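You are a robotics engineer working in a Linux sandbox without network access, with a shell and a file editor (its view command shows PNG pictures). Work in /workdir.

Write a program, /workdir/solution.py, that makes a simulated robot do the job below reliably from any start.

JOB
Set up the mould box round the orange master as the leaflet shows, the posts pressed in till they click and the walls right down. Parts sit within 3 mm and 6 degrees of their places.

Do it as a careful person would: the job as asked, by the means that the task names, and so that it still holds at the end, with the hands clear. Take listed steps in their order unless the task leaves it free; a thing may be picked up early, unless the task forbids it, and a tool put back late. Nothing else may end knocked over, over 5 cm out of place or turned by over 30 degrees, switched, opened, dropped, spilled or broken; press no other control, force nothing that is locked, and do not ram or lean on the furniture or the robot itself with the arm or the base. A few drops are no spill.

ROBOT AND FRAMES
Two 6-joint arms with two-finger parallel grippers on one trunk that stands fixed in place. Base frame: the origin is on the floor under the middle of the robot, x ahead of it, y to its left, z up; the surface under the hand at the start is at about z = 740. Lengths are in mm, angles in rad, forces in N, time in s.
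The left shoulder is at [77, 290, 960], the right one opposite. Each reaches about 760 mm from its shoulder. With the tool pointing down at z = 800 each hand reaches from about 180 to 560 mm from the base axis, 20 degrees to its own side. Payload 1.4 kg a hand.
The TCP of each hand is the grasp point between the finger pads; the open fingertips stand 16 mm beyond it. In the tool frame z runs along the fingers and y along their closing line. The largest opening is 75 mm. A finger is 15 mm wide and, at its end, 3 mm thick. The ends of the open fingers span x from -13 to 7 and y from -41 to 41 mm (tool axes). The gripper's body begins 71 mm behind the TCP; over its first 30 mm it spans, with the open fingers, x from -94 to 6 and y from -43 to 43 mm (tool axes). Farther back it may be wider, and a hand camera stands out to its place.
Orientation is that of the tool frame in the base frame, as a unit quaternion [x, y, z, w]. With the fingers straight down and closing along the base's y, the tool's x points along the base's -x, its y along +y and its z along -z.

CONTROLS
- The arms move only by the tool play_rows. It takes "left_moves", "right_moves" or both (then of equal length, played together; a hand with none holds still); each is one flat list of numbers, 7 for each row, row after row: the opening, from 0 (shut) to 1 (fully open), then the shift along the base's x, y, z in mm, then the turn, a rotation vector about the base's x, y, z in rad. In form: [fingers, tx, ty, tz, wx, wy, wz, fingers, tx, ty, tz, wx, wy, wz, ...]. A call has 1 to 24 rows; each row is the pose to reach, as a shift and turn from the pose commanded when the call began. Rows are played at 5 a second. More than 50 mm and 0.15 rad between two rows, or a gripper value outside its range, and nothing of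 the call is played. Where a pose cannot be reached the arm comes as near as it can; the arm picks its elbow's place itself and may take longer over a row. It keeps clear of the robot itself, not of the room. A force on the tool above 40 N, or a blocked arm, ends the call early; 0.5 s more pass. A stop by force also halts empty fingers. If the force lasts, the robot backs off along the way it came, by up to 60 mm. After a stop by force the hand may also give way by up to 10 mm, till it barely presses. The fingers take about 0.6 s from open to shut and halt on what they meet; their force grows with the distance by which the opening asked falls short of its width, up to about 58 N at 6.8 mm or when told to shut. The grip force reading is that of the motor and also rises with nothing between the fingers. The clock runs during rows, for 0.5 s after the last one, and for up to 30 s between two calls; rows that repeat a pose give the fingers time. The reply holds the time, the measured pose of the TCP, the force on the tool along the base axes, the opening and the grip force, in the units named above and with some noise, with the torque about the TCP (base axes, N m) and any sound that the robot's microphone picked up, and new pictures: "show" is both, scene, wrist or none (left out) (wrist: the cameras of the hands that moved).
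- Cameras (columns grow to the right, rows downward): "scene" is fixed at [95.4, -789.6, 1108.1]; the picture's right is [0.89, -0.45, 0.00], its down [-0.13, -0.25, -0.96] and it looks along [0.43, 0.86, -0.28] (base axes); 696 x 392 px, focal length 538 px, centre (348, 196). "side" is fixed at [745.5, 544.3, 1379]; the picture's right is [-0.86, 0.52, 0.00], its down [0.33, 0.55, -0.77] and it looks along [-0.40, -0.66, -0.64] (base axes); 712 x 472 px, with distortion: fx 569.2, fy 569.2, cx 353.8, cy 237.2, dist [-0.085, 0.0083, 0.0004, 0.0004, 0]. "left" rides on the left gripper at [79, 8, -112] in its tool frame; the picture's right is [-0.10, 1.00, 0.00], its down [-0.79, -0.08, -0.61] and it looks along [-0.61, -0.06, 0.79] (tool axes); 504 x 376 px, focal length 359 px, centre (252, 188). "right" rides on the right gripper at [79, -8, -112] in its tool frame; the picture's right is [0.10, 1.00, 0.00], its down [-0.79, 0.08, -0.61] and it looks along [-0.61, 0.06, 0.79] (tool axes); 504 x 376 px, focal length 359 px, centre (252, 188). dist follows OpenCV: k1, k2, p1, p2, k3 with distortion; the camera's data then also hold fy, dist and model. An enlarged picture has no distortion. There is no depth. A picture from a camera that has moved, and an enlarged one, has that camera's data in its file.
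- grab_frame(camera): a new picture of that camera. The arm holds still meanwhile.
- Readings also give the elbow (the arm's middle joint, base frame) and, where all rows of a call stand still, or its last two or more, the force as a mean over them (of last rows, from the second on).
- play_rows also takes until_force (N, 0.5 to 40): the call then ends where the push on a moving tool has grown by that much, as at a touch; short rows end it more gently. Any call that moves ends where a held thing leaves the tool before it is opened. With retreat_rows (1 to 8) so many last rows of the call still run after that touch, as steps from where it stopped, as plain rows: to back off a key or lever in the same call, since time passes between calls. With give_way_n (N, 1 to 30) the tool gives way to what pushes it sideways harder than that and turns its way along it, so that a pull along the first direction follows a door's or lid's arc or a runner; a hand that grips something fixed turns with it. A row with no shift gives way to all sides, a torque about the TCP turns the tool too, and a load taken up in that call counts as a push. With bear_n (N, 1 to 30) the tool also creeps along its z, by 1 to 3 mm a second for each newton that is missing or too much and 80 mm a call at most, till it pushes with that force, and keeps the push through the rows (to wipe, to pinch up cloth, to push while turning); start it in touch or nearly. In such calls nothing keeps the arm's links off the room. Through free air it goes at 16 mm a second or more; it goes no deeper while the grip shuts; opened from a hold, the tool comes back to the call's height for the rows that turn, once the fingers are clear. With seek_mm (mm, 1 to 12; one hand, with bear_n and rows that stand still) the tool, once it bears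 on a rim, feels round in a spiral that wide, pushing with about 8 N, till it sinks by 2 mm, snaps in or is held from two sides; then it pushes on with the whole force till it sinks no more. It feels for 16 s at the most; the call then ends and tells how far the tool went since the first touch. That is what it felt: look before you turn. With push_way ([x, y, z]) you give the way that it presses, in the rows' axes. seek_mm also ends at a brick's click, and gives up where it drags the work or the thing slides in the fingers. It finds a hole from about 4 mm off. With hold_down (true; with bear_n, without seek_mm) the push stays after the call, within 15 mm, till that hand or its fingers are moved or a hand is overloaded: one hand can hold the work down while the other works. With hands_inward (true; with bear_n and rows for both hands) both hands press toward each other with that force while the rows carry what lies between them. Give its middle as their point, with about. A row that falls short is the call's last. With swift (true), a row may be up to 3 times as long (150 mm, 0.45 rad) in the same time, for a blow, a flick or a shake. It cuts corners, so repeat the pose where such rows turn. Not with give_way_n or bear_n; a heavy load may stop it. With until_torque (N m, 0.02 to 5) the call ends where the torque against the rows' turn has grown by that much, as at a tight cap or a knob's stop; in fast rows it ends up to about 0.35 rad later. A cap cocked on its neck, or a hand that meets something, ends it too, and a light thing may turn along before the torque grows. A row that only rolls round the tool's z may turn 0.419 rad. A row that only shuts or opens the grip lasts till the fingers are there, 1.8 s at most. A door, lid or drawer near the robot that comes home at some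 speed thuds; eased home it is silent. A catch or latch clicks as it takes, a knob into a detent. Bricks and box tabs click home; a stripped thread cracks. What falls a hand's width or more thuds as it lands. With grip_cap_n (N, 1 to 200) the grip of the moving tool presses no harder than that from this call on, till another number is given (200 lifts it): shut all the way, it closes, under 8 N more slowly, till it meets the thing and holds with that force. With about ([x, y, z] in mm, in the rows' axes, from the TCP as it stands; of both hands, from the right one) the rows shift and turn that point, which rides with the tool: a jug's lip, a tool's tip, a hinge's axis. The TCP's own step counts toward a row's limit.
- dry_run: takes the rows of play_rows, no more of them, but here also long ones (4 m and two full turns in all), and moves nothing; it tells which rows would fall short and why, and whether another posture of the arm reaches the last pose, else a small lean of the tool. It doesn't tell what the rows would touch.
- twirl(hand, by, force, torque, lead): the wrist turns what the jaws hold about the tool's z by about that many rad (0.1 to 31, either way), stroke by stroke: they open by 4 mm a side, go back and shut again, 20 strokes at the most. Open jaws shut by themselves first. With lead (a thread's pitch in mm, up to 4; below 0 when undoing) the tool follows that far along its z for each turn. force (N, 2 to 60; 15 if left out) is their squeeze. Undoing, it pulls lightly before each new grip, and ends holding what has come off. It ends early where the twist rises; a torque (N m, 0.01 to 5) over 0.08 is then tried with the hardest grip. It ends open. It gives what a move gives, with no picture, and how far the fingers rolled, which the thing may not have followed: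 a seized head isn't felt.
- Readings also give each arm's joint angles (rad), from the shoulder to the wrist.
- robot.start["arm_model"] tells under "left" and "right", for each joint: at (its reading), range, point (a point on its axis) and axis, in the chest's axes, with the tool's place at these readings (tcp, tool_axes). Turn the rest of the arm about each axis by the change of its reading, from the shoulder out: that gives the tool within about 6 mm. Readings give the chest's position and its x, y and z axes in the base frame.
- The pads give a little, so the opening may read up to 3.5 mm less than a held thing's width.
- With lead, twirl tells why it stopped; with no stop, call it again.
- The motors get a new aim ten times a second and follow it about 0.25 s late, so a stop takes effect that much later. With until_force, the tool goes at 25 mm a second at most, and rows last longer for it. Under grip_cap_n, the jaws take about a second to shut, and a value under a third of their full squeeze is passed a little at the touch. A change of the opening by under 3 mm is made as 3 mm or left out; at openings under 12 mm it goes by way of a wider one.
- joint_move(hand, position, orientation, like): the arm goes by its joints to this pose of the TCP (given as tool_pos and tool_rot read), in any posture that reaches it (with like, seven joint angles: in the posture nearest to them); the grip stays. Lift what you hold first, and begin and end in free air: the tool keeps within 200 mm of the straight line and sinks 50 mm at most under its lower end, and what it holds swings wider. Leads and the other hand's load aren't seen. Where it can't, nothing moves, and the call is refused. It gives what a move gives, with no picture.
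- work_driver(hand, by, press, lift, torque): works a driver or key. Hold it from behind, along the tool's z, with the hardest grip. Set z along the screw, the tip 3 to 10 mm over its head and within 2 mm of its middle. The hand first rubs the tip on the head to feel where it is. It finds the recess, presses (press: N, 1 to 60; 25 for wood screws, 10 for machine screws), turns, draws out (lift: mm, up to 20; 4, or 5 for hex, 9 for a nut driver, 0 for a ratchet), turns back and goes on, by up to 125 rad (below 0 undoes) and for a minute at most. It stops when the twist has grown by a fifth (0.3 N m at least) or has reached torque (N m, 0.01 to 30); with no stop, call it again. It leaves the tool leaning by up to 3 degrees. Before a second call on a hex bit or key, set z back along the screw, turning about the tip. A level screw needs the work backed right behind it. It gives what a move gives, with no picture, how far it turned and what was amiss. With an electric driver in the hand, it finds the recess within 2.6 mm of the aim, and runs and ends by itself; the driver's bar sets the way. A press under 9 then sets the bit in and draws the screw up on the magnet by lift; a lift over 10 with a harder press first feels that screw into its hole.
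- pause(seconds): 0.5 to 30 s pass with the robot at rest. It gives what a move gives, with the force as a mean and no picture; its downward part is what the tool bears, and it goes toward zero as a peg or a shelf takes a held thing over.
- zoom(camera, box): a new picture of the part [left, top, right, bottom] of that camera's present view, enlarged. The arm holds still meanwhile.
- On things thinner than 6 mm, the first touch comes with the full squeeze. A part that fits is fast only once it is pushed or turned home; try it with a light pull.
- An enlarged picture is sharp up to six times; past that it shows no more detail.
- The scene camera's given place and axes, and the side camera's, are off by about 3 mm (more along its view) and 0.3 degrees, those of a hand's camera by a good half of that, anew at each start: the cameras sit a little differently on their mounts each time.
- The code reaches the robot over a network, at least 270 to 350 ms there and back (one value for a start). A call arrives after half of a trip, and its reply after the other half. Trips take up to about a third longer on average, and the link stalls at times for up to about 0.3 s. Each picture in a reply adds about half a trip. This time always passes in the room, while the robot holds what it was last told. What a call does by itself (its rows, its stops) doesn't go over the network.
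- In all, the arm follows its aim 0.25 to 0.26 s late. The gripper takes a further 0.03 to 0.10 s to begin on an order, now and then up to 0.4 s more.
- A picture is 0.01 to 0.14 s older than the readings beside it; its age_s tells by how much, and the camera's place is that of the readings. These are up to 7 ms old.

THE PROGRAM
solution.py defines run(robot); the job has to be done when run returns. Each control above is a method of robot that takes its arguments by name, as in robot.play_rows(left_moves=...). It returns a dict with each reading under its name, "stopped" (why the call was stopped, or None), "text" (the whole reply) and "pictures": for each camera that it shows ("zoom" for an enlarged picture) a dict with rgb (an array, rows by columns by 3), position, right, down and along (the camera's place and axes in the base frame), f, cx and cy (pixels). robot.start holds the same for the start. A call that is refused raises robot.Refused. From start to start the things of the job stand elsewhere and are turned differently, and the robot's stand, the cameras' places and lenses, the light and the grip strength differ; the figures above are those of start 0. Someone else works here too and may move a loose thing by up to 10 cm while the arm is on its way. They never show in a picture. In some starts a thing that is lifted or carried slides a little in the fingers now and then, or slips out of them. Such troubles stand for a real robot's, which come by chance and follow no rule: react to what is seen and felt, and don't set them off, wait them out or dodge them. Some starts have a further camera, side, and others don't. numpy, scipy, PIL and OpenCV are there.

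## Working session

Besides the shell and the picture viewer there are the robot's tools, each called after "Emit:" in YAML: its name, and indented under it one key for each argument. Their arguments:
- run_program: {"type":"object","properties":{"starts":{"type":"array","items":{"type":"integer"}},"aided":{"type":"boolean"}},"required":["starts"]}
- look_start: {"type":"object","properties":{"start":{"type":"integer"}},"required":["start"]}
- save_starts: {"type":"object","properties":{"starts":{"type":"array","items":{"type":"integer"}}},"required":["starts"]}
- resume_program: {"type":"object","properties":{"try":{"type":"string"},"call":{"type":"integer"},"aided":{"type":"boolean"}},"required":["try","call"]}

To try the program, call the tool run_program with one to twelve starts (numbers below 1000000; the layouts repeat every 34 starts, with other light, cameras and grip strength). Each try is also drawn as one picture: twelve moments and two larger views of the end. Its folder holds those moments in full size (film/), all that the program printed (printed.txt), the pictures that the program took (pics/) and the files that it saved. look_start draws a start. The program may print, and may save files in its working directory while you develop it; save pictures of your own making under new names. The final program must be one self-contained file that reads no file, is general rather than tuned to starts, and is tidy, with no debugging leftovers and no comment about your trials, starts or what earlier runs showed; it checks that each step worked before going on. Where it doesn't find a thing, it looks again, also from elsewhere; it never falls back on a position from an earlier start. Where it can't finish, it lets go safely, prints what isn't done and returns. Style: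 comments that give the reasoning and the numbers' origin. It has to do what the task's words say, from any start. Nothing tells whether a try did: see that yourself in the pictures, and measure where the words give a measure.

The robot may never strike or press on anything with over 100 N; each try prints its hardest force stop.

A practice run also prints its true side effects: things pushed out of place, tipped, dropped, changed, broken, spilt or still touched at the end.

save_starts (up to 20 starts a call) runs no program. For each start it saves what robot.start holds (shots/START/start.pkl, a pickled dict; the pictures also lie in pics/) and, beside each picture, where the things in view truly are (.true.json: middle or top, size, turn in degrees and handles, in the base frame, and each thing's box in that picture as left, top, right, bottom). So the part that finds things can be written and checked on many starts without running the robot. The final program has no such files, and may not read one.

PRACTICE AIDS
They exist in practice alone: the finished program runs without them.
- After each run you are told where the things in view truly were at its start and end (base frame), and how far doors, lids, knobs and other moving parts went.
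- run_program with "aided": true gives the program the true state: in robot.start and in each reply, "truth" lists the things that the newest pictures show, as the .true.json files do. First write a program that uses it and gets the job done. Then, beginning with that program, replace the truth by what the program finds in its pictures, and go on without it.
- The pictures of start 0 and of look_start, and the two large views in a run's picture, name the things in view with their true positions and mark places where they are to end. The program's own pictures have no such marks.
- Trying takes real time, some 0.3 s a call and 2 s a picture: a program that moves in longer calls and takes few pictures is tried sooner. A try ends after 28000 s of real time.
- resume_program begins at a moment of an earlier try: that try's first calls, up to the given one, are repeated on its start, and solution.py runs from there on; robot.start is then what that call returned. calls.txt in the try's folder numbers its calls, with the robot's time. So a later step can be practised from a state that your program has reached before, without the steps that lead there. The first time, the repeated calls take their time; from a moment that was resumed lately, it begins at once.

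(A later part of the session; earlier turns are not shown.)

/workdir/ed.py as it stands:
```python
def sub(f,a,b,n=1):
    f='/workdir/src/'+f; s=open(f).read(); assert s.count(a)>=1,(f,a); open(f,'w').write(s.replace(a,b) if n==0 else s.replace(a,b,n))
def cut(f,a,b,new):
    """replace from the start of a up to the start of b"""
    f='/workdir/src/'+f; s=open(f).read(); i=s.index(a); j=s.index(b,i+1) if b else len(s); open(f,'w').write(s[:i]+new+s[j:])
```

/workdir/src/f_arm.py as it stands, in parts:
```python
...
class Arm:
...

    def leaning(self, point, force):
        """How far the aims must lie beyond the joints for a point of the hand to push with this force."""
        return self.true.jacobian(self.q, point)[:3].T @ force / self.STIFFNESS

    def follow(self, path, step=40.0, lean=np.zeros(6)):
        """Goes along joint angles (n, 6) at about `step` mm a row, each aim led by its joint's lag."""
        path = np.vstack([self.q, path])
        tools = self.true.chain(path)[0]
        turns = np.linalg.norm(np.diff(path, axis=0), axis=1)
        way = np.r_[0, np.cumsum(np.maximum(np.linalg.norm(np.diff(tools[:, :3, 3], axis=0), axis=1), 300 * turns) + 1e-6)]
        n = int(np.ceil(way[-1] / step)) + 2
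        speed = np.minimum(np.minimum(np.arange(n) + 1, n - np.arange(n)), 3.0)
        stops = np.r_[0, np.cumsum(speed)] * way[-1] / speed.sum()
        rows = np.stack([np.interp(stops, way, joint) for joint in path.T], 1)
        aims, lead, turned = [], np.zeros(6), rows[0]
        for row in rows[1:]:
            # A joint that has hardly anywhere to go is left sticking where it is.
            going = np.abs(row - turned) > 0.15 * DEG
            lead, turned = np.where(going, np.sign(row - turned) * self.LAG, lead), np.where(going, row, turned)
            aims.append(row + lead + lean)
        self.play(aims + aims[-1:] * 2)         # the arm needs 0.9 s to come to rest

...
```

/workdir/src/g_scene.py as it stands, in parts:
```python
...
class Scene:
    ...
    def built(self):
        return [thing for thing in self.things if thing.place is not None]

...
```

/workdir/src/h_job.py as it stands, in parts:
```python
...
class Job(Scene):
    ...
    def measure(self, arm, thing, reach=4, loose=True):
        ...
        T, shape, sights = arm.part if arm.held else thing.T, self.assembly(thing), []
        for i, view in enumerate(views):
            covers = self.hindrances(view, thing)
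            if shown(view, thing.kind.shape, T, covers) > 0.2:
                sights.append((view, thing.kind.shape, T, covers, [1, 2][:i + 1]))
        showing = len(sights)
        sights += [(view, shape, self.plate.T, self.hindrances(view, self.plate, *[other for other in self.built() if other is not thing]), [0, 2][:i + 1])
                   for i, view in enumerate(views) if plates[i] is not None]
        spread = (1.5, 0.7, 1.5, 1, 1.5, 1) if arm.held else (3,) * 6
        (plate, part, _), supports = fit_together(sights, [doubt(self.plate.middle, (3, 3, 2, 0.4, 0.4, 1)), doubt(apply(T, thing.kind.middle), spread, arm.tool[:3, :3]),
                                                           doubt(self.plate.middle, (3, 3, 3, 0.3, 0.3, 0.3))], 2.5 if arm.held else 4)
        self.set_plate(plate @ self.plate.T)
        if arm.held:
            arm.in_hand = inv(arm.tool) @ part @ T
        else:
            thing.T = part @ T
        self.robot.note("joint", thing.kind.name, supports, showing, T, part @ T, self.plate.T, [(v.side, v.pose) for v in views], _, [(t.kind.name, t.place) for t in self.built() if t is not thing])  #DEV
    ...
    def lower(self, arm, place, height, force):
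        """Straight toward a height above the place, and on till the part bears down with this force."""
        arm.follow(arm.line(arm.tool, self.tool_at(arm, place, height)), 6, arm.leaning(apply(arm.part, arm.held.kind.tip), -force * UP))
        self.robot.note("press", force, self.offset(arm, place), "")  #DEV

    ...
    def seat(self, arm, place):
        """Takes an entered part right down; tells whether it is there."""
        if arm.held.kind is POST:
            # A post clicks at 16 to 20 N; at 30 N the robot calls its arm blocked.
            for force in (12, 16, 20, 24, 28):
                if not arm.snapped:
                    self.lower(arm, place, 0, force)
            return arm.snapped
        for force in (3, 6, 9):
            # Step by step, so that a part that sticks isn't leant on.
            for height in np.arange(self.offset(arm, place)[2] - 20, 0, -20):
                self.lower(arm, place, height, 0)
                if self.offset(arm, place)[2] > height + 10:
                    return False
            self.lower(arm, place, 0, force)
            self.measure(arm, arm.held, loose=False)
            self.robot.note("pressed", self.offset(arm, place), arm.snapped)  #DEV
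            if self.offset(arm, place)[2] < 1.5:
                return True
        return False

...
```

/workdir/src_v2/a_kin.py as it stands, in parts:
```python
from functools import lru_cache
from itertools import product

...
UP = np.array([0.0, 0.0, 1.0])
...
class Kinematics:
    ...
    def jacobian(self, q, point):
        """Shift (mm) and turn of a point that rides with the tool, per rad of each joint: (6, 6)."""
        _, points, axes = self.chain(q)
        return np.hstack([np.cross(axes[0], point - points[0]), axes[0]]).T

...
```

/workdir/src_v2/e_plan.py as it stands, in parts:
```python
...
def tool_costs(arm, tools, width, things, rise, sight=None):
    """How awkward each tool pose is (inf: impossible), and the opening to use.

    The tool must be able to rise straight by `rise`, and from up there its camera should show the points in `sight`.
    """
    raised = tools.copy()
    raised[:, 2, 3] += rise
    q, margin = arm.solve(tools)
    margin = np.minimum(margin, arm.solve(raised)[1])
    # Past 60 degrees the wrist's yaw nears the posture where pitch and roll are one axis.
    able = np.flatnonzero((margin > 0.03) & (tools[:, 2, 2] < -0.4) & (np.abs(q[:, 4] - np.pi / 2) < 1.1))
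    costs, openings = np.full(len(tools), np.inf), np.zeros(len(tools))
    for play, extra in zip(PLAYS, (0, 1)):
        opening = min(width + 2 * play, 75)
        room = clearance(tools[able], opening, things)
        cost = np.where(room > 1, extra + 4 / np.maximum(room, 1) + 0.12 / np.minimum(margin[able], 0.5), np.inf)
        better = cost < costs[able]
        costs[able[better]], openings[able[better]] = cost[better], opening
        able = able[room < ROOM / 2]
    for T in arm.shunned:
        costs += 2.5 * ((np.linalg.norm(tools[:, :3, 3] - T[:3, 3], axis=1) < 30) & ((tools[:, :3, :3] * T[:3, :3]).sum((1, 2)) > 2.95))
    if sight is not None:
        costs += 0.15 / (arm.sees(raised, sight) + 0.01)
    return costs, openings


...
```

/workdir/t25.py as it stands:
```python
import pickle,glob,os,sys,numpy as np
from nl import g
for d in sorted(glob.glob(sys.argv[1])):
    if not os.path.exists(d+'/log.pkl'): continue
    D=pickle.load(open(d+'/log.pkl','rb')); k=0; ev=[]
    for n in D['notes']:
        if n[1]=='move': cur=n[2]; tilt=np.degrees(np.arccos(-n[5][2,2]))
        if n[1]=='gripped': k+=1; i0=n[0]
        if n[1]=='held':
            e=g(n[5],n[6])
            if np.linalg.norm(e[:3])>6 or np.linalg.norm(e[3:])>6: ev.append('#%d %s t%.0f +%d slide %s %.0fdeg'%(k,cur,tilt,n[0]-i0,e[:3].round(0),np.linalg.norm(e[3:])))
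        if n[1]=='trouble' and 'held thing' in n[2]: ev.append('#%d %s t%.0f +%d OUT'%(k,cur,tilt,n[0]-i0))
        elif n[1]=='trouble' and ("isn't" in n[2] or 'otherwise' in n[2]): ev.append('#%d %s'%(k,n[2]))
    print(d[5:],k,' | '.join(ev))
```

```bash
cd /workdir
python3 - <<'E'
from ed import *
cut('f_arm.py','    def leaning(self','    def follow(self','''    def leaning(self, point, force):
        """How far the aims must lie beyond the joints for a point of the hand to bear down with this force.

        The robot calls an arm blocked if a joint lies 0.16 rad off its aim. A slanting push spares a slanting wrist.
        """
        forces = np.array([(x, y, -force) for x in range(-8, 9) for y in range(-8, 9)])
        leans = forces @ self.true.jacobian(self.q, point)[:3] / self.STIFFNESS
        return leans[np.argmin(np.hypot(*forces[:, :2].T) + 300 * np.maximum(np.abs(leans).max(1) - 0.125, 0))]

''')
sub('h_job.py','arm.held.kind.tip), -force * UP))','arm.held.kind.tip), force))')
cut('h_job.py','''            # A post clicks at 16 to 20 N''','''        for force in (3, 6, 9):''','''            # A post clicks at 12 to 20 N. If the robot ends the push first, it may still have clicked.
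            with suppress(Trouble):
                for force in (12, 16, 20, 24, 28):
                    if not arm.snapped:
                        self.lower(arm, place, 0, force)
            return arm.snapped
''')
sub('a_kin.py','from functools import lru_cache\nfrom itertools import product','from contextlib import suppress\nfrom functools import lru_cache\nfrom itertools import islice, product')
# --- tight spots are dear, not forbidden
sub('e_plan.py','''np.where(room > 1, extra + 4 / np.maximum(room, 1) + 0.12''','''np.where(room > -1, extra + 4 / np.maximum(room, 1) + 8 * np.maximum(1 - room, 0) + 0.12''')
# --- a part that has been let go in its place is held to it in the fit
sub('h_job.py','''if arm.held else (3,) * 6''','''if arm.held else (1, 1, 3, 1, 1, 1)''')
E
grep -n "def hold" -B2 -A8 src/c_parts.py >/dev/null; python3 - <<'E'
import json,glob
import numpy as np
from PIL import Image
import pickle
D=pickle.load(open('/workdir/runs/016_start85/log.pkl','rb'))
print(D['log'][668][2]['truth'][:3])
E
ls pics | head -40; ls start0/pics
```

```text
[{'name': 'mould base plate', 'centre': [506.0, 110.0, 752.0], 'size': [170.0, 140.0, 24.0], 'yaw': 180.0, 'tilt': 0, 'foot_top_z': [740.0, 764.0]}, {'name': 'fluted master model', 'centre': [506.0, 111.0, 772.0], 'size': [47.0, 47.0, 32.0], 'yaw': 160.0, 'tilt': 0, 'foot_top_z': [756.0, 788.0]}, {'name': 'long white wall', 'centre': [506.0, 68.0, 782.0], 'size': [99.0, 5.0, 52.0], 'yaw': -1.0, 'tilt': 0, 'foot_top_z': [756.0, 808.0]}]
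a.png
b.png
c.png
m.png
000_left.json
000_left.png
000_right.json
000_right.png
000_scene.json
000_scene.png
000_side.json
000_side.png
```

```bash
cd /workdir && wc -l src/*.py && cat build.sh exp9.py && cat src/a_kin.py
```

```text
   171 src/a_kin.py
   335 src/b_vision.py
   279 src/c_parts.py
   112 src/d_find.py
    53 src/dev_log.py
   183 src/e_plan.py
   249 src/f_arm.py
   274 src/g_scene.py
   417 src/h_job.py
  2073 total
#!/bin/sh
# build.sh [extra files...]: development build with the logging wrapper
cd /workdir && cat src/[a-z]_*.py "$@" src/dev_log.py > solution.py && python3 -m py_compile solution.py
WALL_LIMIT = 2000
MISHAPS = 5
def run(robot):
    np.set_printoptions(precision=2, suppress=True, linewidth=200)
    S = Job(robot)
    try: S.work()
    except Trouble as e: print("GAVE UP")
    print("built", len(S.built()))
from contextlib import suppress
from functools import lru_cache
from itertools import islice, product

import numpy as np
import cv2
from scipy.linalg import block_diag
from scipy.optimize import least_squares
from scipy.spatial import ConvexHull
from scipy.spatial.transform import Rotation

UP = np.array([0.0, 0.0, 1.0])
DEG = np.pi / 180


# ---------------------------------------------------------------- poses (4 x 4, mm)

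def pose(R=None, p=(0, 0, 0)):
    T = np.eye(4)
    if R is not None:
        T[:3, :3] = R
    T[:3, 3] = p
    return T


def inv(T):
    R = T[:3, :3].T
    return pose(R, -R @ T[:3, 3])


def rot(v):
    return cv2.Rodrigues(np.asarray(v, float))[0]


def rotvec(R):
    return Rotation.from_matrix(R).as_rotvec()


def rot_z(a):
    return rot([0, 0, a])


def apply(T, pts):
    return np.asarray(pts, float) @ T[:3, :3].T + T[:3, 3]


def shifted(T, d):
    return pose(T[:3, :3], T[:3, 3] + d)


def unit(v):
    v = np.asarray(v, float)
    return v / np.maximum(np.linalg.norm(v, axis=-1, keepdims=True), 1e-12)


def wrap(a, period=2 * np.pi):
    return (a + period / 2) % period - period / 2


def gap(A, B):
    """Shift and turn (base axes) that take pose A to pose B."""
    return B[:3, 3] - A[:3, 3], rotvec(B[:3, :3] @ A[:3, :3].T)


def nudged(T, shift, turn):
    return pose(rot(turn) @ T[:3, :3], T[:3, 3] + shift)


def between(A, B, s):
    shift, turn = gap(A, B)
    return nudged(A, s * shift, s * turn)


# ---------------------------------------------------------------- kinematics

class Kinematics:
    """Closed-form model of one arm: a swivel, three parallel pitch joints, wrist yaw and roll.

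    The link lengths are those of robot.start["arm_model"], turned back to the straight posture.
    """
    SHOULDER_OUT, UPPER, FORE, WRIST = 20.0, 264.0, (245.0, 60.0), 74.0
    TCP = np.array([44.0, 0.0, 166.3])      # from the crossing of the last two axes, tool axes
    LEAST_BEND = 0.4                        # a straighter elbow adds 10 mm of reach and steers badly
    USED = [0, 1, 3, 4, 5, 6]               # the third of the seven readings is no joint
    HOME = np.array([0, 0.3, 1.56, 1.27, 1.57, 0])      # the hand straight down, ahead of its shoulder

    def __init__(self, start, side, gains=np.zeros(6)):
        model = start["arm_model"][side]
        self.sign = float(np.sign(model["axis"][0][2]))
        self.origin = self.shoulder = np.array([*model["point"][0][:2], model["point"][1][2]]) + np.round(start["chest position"])
        self.low, self.high = np.array(model["range"])[self.USED].T
        # The true joint angles less their readings: in the home posture, and for each rad away from it.
        self.offsets, self.gains = np.zeros(6), gains
        self.home = self.forward(self.HOME)[:3, 3]

    def errors(self, q):
        return self.offsets + self.gains * (q - self.HOME)

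    def set_offsets(self, offsets):
        """Measured on the robot: whatever the offsets, the TCP's place reads true in the home posture."""
        self.offsets, self.origin = offsets, self.shoulder
        self.origin = self.shoulder + self.home - self.forward(self.HOME)[:3, 3]

    def chain(self, q):
        """For joint angles (n, 6): tool poses (n, 4, 4), and a point and the direction of each axis."""
        q = np.atleast_2d(q + self.errors(q))
        n = len(q)
        az = self.sign * q[:, 0]
        out = np.stack([np.cos(az), np.sin(az), np.zeros(n)], 1)
        side = np.cross(UP, out)

        def pitched(a):
            c, s = np.cos(a)[:, None], np.sin(a)[:, None]
            return c * out - s * UP, s * out + c * UP

        shoulder = self.origin + self.SHOULDER_OUT * out
        elbow = shoulder + self.UPPER * pitched(q[:, 1])[1]
        ahead, above = pitched(q[:, 1] + q[:, 2] - np.pi / 2)
        wrist = elbow + self.FORE[0] * ahead + self.FORE[1] * above
        ahead, above = pitched(q[:, 1] + q[:, 2] + q[:, 3] - np.pi / 2)
        cross = wrist + self.WRIST * ahead
        yaw = (-self.sign * (q[:, 4] - np.pi / 2))[:, None]
        z = np.cos(yaw) * ahead + np.sin(yaw) * side
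        y0 = np.cross(above, z)
        roll = (self.sign * q[:, 5])[:, None]
        x = -np.cos(roll) * above + np.sin(roll) * y0
        T = np.tile(np.eye(4), (n, 1, 1))
        T[:, :3, :3] = np.stack([x, np.cross(z, x), z], 2)
        T[:, :3, 3] = cross + T[:, :3, :3] @ self.TCP
        points = np.stack([np.tile(self.origin, (n, 1)), shoulder, elbow, wrist, cross, cross], 1)
        axes = np.stack([np.tile(self.sign * UP, (n, 1)), side, side, side, -self.sign * above, self.sign * z], 1)
        return T, points, axes

    def forward(self, q):
        return self.chain(q)[0][0]

    def jacobian(self, q, point):
        """Shift (mm) and turn of a point that rides with the tool, per rad of each joint: (6, 6)."""
        _, points, axes = self.chain(q)
        return np.hstack([np.cross(axes[0], point - points[0]), axes[0]]).T

    def inverse(self, T):
        """Joint angles (n, 6), elbow up, and the least distance (rad) to a limit: below 0 if out of reach.

        For a pose out of reach the angles are those of a near pose within the limits.
        """
        T = np.asarray(T).reshape(-1, 4, 4)
        R = T[:, :3, :3]
        w = T[:, :3, 3] - R @ self.TCP - self.origin
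        az = np.arctan2(w[:, 1], w[:, 0])
        out = np.stack([np.cos(az), np.sin(az), np.zeros(len(T))], 1)
        side = np.cross(UP, out)
        x, z = R[:, :, 0], R[:, :, 2]
        yaw = np.arcsin(np.clip((z * side).sum(1), -1, 1))
        pitch = wrap(np.arctan2(-z[:, 2], (z * out).sum(1)) - 0.8) + 0.8
        above = np.sin(pitch)[:, None] * out + np.cos(pitch)[:, None] * UP
        roll = np.arctan2((x * np.cross(above, z)).sum(1), -(x * above).sum(1))
        r = np.hypot(w[:, 0], w[:, 1]) - self.SHOULDER_OUT - self.WRIST * np.cos(pitch)
        h = w[:, 2] + self.WRIST * np.sin(pitch)
        fore, kink = np.hypot(*self.FORE), np.arctan2(self.FORE[0], self.FORE[1])
        c = (r * r + h * h - self.UPPER ** 2 - fore ** 2) / (2 * self.UPPER * fore)
        least = self.LEAST_BEND + self.errors(self.LEAST_BEND - kink + np.pi / 2)[2]
        spare = np.where(c < 1, np.arccos(np.clip(c, -1, 1)), 1 - c) - least
        bend = np.maximum(spare, 0) + least
        q2 = np.arctan2(r, h) - np.arctan2(fore * np.sin(bend), self.UPPER + fore * np.cos(bend))
        q3 = bend - kink + np.pi / 2
        q = np.stack([self.sign * az, q2, q3, pitch - q2 - q3 + np.pi / 2,
                      np.pi / 2 - self.sign * yaw, self.sign * roll], 1)
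        q -= self.errors(q) / (1 + self.gains)
        margin = np.minimum(np.minimum(q - self.low, self.high - q).min(1), spare)
        return np.clip(q, self.low, self.high), margin
```

```bash
cd /workdir && cat src/b_vision.py
```

```text
# ---------------------------------------------------------------- shapes

def box_corners(x, y, z):
    return np.array([[a, b, c] for a in x for b in y for c in z], float)


def ring(radius, z, n=20):
    a = np.arange(n) * 2 * np.pi / n
    return np.stack([radius * np.cos(a), radius * np.sin(a), np.full(n, float(z))], 1)


def rectangle(hx, hy, z, at=(0, 0)):
    return np.array([[-hx, -hy, z], [hx, -hy, z], [hx, hy, z], [-hx, hy, z]], float) + [*at, 0]


class Shape:
    """Convex solids, which hide and collide, and points on the edges that show in a picture."""

    def __init__(self):
        self.solids, self.corners, self.flanks = [], [], []
        self.points, self.tangents, self.weights = np.zeros((0, 3)), np.zeros((0, 3)), np.zeros(0)

    def solid(self, corners):
        corners = np.asarray(corners, float)
        self.solids.append(np.unique(ConvexHull(corners).equations.round(5), axis=0))
        self.corners.append(corners)
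        return self

    def add(self, points, tangents, weight):
        self.points = np.vstack([self.points, points])
        self.tangents = np.vstack([self.tangents, np.broadcast_to(tangents, np.shape(points))])
        self.weights = np.r_[self.weights, np.full(len(points), float(weight))]

    def line(self, a, b, step, trim=0.0, weight=1.0):
        a, b = np.array(a, float), np.array(b, float)
        t = unit(b - a)
        a, b = a + trim * t, b - trim * t
        n = max(1, int(round(np.linalg.norm(b - a) / step)))
        self.add(a + ((np.arange(n) + 0.5) / n)[:, None] * (b - a), t, weight)

    def loop(self, corners, step, trim=0.0, weight=1.0):
        for a, b in zip(corners, np.roll(corners, -1, 0)):
            self.line(a, b, step, trim, weight)

    def circle(self, radius, z, n, weight=1.0):
        points = ring(radius, z, n)
        self.add(points, unit(np.cross(UP, points)), weight)

    def flank(self, r0, z0, r1, z1, n, weight=1.0):
        """A cone about the z axis: its outline depends on where it is seen from."""
        self.flanks.append((r0, z0, r1, z1, n, weight))

    def join(self, other, T):
        """Takes in another shape at pose T; a round one has to stand on the z axis."""
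        for corners, planes in zip(other.corners, other.solids):
            self.corners.append(apply(T, corners))
            self.solids.append(planes @ inv(T))
        self.points, self.weights = np.vstack([self.points, apply(T, other.points)]), np.r_[self.weights, other.weights]
        self.tangents = np.vstack([self.tangents, other.tangents @ T[:3, :3].T])
        self.flanks += [(r0, z0 + T[2, 3], r1, z1 + T[2, 3], n, weight) for r0, z0, r1, z1, n, weight in other.flanks]

    def edges(self, eye):
        """Edge points, their directions and weights for an eye given in the shape's axes."""
        points, tangents, weights = [self.points], [self.tangents], [self.weights]
        for r0, z0, r1, z1, n, weight in self.flanks:
            c = (r0 + (r1 - r0) * (eye[2] - z0) / (z1 - z0)) / max(np.hypot(*eye[:2]), 1e-6)
            if abs(c) < 0.97:
                for a in np.arctan2(eye[1], eye[0]) + np.array([-1, 1]) * np.arccos(c):
                    p0, p1 = (np.array([r * np.cos(a), r * np.sin(a), z]) for r, z in ((r0, z0), (r1, z1)))
                    points.append(p0 + ((np.arange(n) + 0.5) / n)[:, None] * (p1 - p0))
                    tangents.append(np.tile(unit(p1 - p0), (n, 1)))
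                    weights.append(np.full(n, weight))
        return np.vstack(points), np.vstack(tangents), np.concatenate(weights)

    def hides(self, eye, points, grow):
        """Which of the points (shape's axes) lie behind or in the solids grown by `grow` mm."""
        hidden = np.zeros(len(points), bool)
        rays = points - eye
        for planes in self.solids:
            outside = planes[:, :3] @ eye + planes[:, 3] - grow
            rate = rays @ planes[:, :3].T
            t = -outside / np.where(np.abs(rate) < 1e-9, 1e-9, rate)
            enter = np.where(rate < 0, t, 0).max(1)
            hidden |= np.maximum(enter, 0) < np.minimum(np.where(rate >= 0, t, 1).min(1), 1)
        return hidden

    def distance(self, points):
        """Distance of the points (shape's axes) from the solids; never too large, below 0 inside."""
        return np.min([(points @ p[:, :3].T + p[:, 3]).max(-1) for p in self.solids], 0)


# ---------------------------------------------------------------- pictures

class View:
    """A picture without distortion, with the pose of its camera (x right, y down, z along)."""

    def __init__(self, picture):
        self.f, self.centre = picture["f"], np.array([picture["cx"], picture["cy"]]) - 0.5
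        rgb = np.ascontiguousarray(picture["rgb"])
        if picture.get("dist") is not None:
            K = np.array([[self.f, 0, self.centre[0]], [0, picture.get("fy", self.f), self.centre[1]], [0, 0, 1]])
            square = K.copy()
            square[1, 1] = self.f
            rgb = cv2.undistort(rgb, K, np.array(picture["dist"], float), None, square)
        self.rgb = rgb
        self.size = np.array(rgb.shape[1::-1])
        u, _, vt = np.linalg.svd(np.stack([picture["right"], picture["down"], picture["along"]], 1))
        self.pose = pose(u @ vt, picture["position"])
        self.blurred, self.maps, self.covers = {}, {}, []

    def smooth(self, sigma):
        if sigma not in self.blurred:
            # The root evens out the contrast of edges on dark and on bright things.
            level = np.sqrt(self.rgb.astype(np.float32) + 8) * 20
            self.blurred[sigma] = cv2.GaussianBlur(level, (0, 0), sigma)
        return self.blurred[sigma]

    def tints(self):
        """Logs of red over green, blue over green and brightness, each less the wooden table's."""
        if "tints" not in self.maps:
            level = np.log(cv2.GaussianBlur(self.rgb.astype(np.float32), (0, 0), 1.0) + 4)
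            tints = np.dstack([level[..., 0] - level[..., 1], level[..., 2] - level[..., 1], level.mean(2)])
            wood = ((tints > [-0.05, -0.7, 4.6]) & (tints < [0.4, -0.11, 6])).all(2)
            self.maps["tints"] = tints - np.median(tints[wood] if wood.any() else tints.reshape(-1, 3), 0)
        return self.maps["tints"]

    def clear(self):
        """1 where a pixel isn't hidden by the camera's own hand, else 0."""
        if "clear" not in self.maps:
            mask = np.ones(self.size[::-1], np.float32)
            for shape, place, _ in self.covers:
                for corners in shape.corners:
                    pixels = np.clip(self.project(apply(place, corners)), -9000, 9000)
                    cv2.fillConvexPoly(mask, cv2.convexHull(pixels.astype(np.int32)), 0)
            self.maps["clear"] = cv2.erode(mask, np.ones((5, 5)))
        return self.maps["clear"]

    def edge_map(self, blur):
        """For 8 directions of an edge's normal: how near (0 to 1) each pixel is to a clear edge, on a scale of `blur` px."""
        if blur not in self.maps:
            level = self.smooth(1.0)
            gx, gy = (cv2.Sobel(level, -1, *order, ksize=1, scale=0.5) for order in ((1, 0), (0, 1)))
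            xx, yy, xy = (gx * gx).sum(2), (gy * gy).sum(2), (gx * gy).sum(2)
            angle, slope = 0.5 * np.arctan2(2 * xy, xx - yy), np.sqrt((xx + yy + np.hypot(xx - yy, 2 * xy)) / 2)
            here, across = np.dstack(np.meshgrid(*map(np.arange, self.size))), np.dstack([np.cos(angle), np.sin(angle)])
            crest = (slope >= sample(slope, here + across)) & (slope >= sample(slope, here - across))
            strength = crest * slope ** 2 / (slope ** 2 + 5.0 ** 2)
            layers = [(strength * np.exp(-0.5 * (wrap(angle - k * np.pi / 8, np.pi) / 0.28) ** 2)).astype(np.float32) for k in range(8)]
            fall = np.exp(-0.5 * (np.arange(-2 * blur, 2 * blur + 1) / blur) ** 2)
            for axis in (1, 2):
                layers = np.max([w * np.roll(layers, k - 2 * blur, axis) for k, w in enumerate(fall.astype(np.float32))], 0)
            self.maps[blur] = layers
        return self.maps[blur]

    def move(self, correction):
        self.pose = correction @ self.pose
        self.covers = [(shape, correction @ T, margin) for shape, T, margin in self.covers]

    def pixels(self, points):
        """Pixels of points given in the camera's axes."""
        return self.centre + self.f * points[..., :2] / np.maximum(points[..., 2:], 1.0)

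    def project(self, points):
        return self.pixels(apply(inv(self.pose), points))

    def inside(self, pixels, border=0):
        return ((pixels >= border) & (pixels <= self.size - 1 - border)).all(-1)

    def on_level(self, pixels, z):
        """Where the rays through these pixels meet the height z."""
        rays = np.c_[(np.atleast_2d(pixels) - self.centre) / self.f, np.ones(len(np.atleast_2d(pixels)))] @ self.pose[:3, :3].T
        return self.pose[:3, 3] + rays * ((z - self.pose[2, 3]) / np.minimum(rays[:, 2], -1e-3))[:, None]


def sample(image, pixels):
    """Bilinear values of an image at pixels (..., 2)."""
    flat = pixels.reshape(-1, 2).astype(np.float32)
    padded = np.zeros((-(-max(len(flat), 1) // 1024) * 1024, 2), np.float32)
    padded[:len(flat)] = flat
    values = cv2.remap(image, padded.reshape(-1, 1024, 2), None, cv2.INTER_LINEAR, borderMode=cv2.BORDER_REPLICATE)
    return values.reshape(len(padded), -1)[:len(flat)].reshape(pixels.shape[:-1] + image.shape[2:])


def visible_edges(view, shape, T, covers=()):
    """Edge points and directions (shape's axes) and weights that the view shows of a shape at pose T.

    `covers` lists (shape, pose, margin) of what may stand in the way.
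    """
    eye = apply(inv(T), view.pose[:3, 3])
    points, tangents, weights = shape.edges(eye)
    world = apply(T, points)
    local = apply(inv(view.pose), world)
    keep = view.inside(view.pixels(local), 3) & (local[:, 2] > 20)
    keep &= np.abs((unit(points - eye) * tangents).sum(1)) < 0.985
    keep[keep] = ~shape.hides(eye, points[keep], -0.12)
    for other, place, margin in covers:
        back = inv(place)
        keep[keep] = ~other.hides(apply(back, view.pose[:3, 3]), apply(back, world[keep]), margin)
    return points[keep], tangents[keep], weights[keep]


def outline(view, T, points, tangents):
    """Camera-frame points, pixels and picture normals of edge points of a shape at pose T."""
    M = inv(view.pose) @ T
    local = apply(M, points)
    pixels = view.pixels(local)
    along = unit(view.pixels(local + 0.1 * tangents @ M[:3, :3].T) - pixels)
    return local, pixels, along[:, ::-1] * [1, -1]


def edge_candidates(view, pixels, normals, reach, sigma):
    """The colour steps within `reach` px along each normal: offsets and strengths (0 to 1), (n, 4) each."""
    step = 0.5 * max(1.0, sigma)
    n = int(np.ceil(reach / step)) + 2
    across = np.arange(-n, n + 1) * step
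    along = normals[:, ::-1] * [1, -1]
    grid = pixels[:, None, None] + across[None, :, None, None] * normals[:, None, None]
    grid = grid + (np.array([-1.5, 0, 1.5]) * max(1.0, sigma))[None, None, :, None] * along[:, None, None]
    colour = sample(view.smooth(sigma), grid)
    profile = colour.mean(2)
    slope = np.linalg.norm(profile[:, 2:] - profile[:, :-2], axis=2) / (2 * step)
    sideways = np.linalg.norm(colour[:, 2:-2, 2] - colour[:, 2:-2, 0], axis=2) / (3 * max(1.0, sigma))
    a, b, c = slope[:, :-2], slope[:, 1:-1], slope[:, 2:]
    # A step of 14 levels counts half; steps that run across the model's edge count nothing.
    height = np.maximum(b - 1.5 * sideways, 0) * np.hypot(sigma, 0.8) * 2.5
    strength = np.where((b >= a) & (b > c), height ** 2 / (height ** 2 + 14.0 ** 2), 0)
    strength *= view.inside(grid[:, 2:-2, 1], 1)
    offset = across[2:-2] + step * 0.5 * (a - c) / np.minimum(a - 2 * b + c, -1e-6)
    best = np.argsort(-strength - 1e-4 * height, 1)[:, :4]
    strength = np.take_along_axis(strength, best, 1)
    return np.where(strength > 0, np.take_along_axis(offset, best, 1), 0), strength


def soft_match(offsets, strengths, predicted, width):
    """For each edge point the offset that the candidates agree on, and how well they support it."""
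    weight = strengths * np.exp(-0.5 * ((offsets - predicted[:, None]) / width) ** 2)
    sharp = weight ** 2
    return (sharp * offsets).sum(1) / (sharp.sum(1) + 1e-30), weight.max(1)


def twist_rows(view, local, normals, pivot):
    """How far (px) each edge point moves along its normal per shift and turn (base axes) about `pivot`."""
    R = view.pose[:3, :3]
    push = np.c_[normals, -(normals * local[:, :2]).sum(1) / local[:, 2]] * (view.f / local[:, 2:]) @ R.T
    return np.c_[push, np.cross(apply(view.pose, local) - pivot, push)]


def shown(view, shape, T, covers):
    """The share of the edges that face the camera which lie in the picture and behind nothing."""
    eye = apply(inv(T), view.pose[:3, 3])
    points, _, weights = shape.edges(eye)
    return visible_edges(view, shape, T, [*view.covers, *covers])[2].sum() / weights[~shape.hides(eye, points, -0.12)].sum()


def doubt(pivot, spread, axes=np.eye(3)):
    """How far off something may be: shifts (mm) along `axes`, then turns (degrees) about them through the pivot."""
    frame = np.kron(np.eye(2), axes)
    return pivot, frame @ np.diag((np.array(spread) * [1, 1, 1, DEG, DEG, DEG]) ** -2.0) @ frame.T


def fit_together(sights, doubts, reach):
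    """Lays the edges of shapes on those of pictures, which are first sought within `reach` mm.

    A sight is (view, shape, pose, covers, the indices of the doubts that move the shape in that view).
    Gives a correction (4 x 4, base frame) for each doubt, and for each sight the share of its edges that were met.
    """
    def corrections():
        return [pose(rot(twist[3:]), pivot + twist[:3]) @ pose(None, -pivot) for (pivot, _), twist in zip(doubts, twists)]

    twists, prior = np.zeros((len(doubts), 6)), block_diag(*[information for _, information in doubts])
    scales = np.array([view.f / np.linalg.norm(apply(T, shape.points.mean(0)) - view.pose[:3, 3]) for view, shape, T, _, _ in sights])
    finest = np.maximum(2.0, 0.6 * scales)
    widest = np.maximum(reach * scales, finest)
    for spans in [*np.geomspace(widest, finest, 2 + int(2 * np.log(widest / finest).max())), finest]:
        terms, supports = {}, np.zeros(len(sights))
        for i, (view, shape, T, covers, indices) in enumerate(sights):
            for k in indices:
                T = corrections()[k] @ T
            points, tangents, weights = visible_edges(view, shape, T, [*view.covers, *covers])
            if len(points) >= 12:
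                local, pixels, normals = outline(view, T, points, tangents)
                rows = np.hstack([twist_rows(view, local, normals, pivot + twists[k, :3]) * (k in indices) for k, (pivot, _) in enumerate(doubts)])
                terms[i] = rows, weights, edge_candidates(view, pixels, normals, spans[i], max(0.7, round(min(spans[i] / 6, 3) * 2) / 2))
        step = np.zeros(twists.size)
        for narrowing in np.geomspace(0.6, 0.28, 4):
            information, pull = prior.copy(), -prior @ twists.ravel()
            for i, (rows, weights, candidates) in terms.items():
                found, agreed = soft_match(*candidates, rows @ step, narrowing * spans[i])
                # Neighbouring points err alike, so an outline is worth about 40 separate ones at most.
                trust = weights * agreed / (narrowing * spans[i]) ** 2 / max(1, weights.sum() / 40)
                information += rows.T @ (rows * trust[:, None])
                pull += rows.T @ (trust * found)
                supports[i] = (weights * agreed).sum() / weights.sum()
            step = np.linalg.solve(information, pull)
        twists += step.reshape(-1, 6)
    return corrections(), supports


def fit(seen, shape, T, spread, reach, axes=np.eye(3)):
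    """The pose near T at which a shape fits the pictures in `seen`, a list of (view, covers); and how well, in the mean."""
    sights = [(view, shape, T, covers, [0]) for view, covers in seen]
    corrections, supports = fit_together(sights, [doubt(apply(T, shape.points.mean(0)), spread, axes)], reach)
    return corrections[0] @ T, supports.mean()


def best_fit(seen, shape, T, others, spread, reach, axes=np.eye(3)):
    """Fits from T and from other poses that the thing may have jumped to, which have to fit clearly better."""
    def merit(found):
        return found[1] - 0.05 * min(np.linalg.norm(apply(found[0], shape.points) - apply(T, shape.points), axis=1).mean() / 6, 1)
    return max((fit(seen, shape, start, spread, r, axes) for start, r in [(T, reach), (T, reach / 2), *product(others, [2.5])]), key=merit)


def sweep(view, shape, poses, shifts, covers=(), most=4):
    """Tries each pose at many shifts, 2 mm apart, in a wide picture; gives those where most edges meet the picture's."""
    found = []
    for T in poses:
        points, tangents, weights = visible_edges(view, shape, T, [*view.covers, *covers])
        if len(points) >= 12:
            some = np.searchsorted(np.cumsum(weights), (np.arange(150) + 0.5) / 150 * weights.sum())
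            local, _, normals = outline(view, T, points[some], tangents[some])
            pixels = view.pixels(local + (shifts @ view.pose[:3, :3])[:, None])
            layer = np.round(np.arctan2(normals[:, 1], normals[:, 0]) / (np.pi / 8)) % 8
            edges = view.edge_map(int(np.clip(round(view.f / np.median(local[:, 2])), 1, 4))).reshape(-1, view.size[0])
            scores = (sample(edges, pixels + layer[:, None] * [0, view.size[1]]) * view.inside(pixels, 1)).mean(1)
            for _ in range(2):
                found.append((scores.max(), shifted(T, shifts[scores.argmax()])))
                scores[np.linalg.norm(shifts - shifts[scores.argmax()], axis=1) < 4.5] = 0
    return [T for _, T in sorted(found, key=lambda entry: -entry[0])[:most]]


def lattice(x, y, z):
    """Points 2 mm apart in a box of these half sizes."""
    return np.array(list(product(*(np.arange(-(half // 2) * 2, half + 0.1, 2.0) for half in (x, y, z)))))
```

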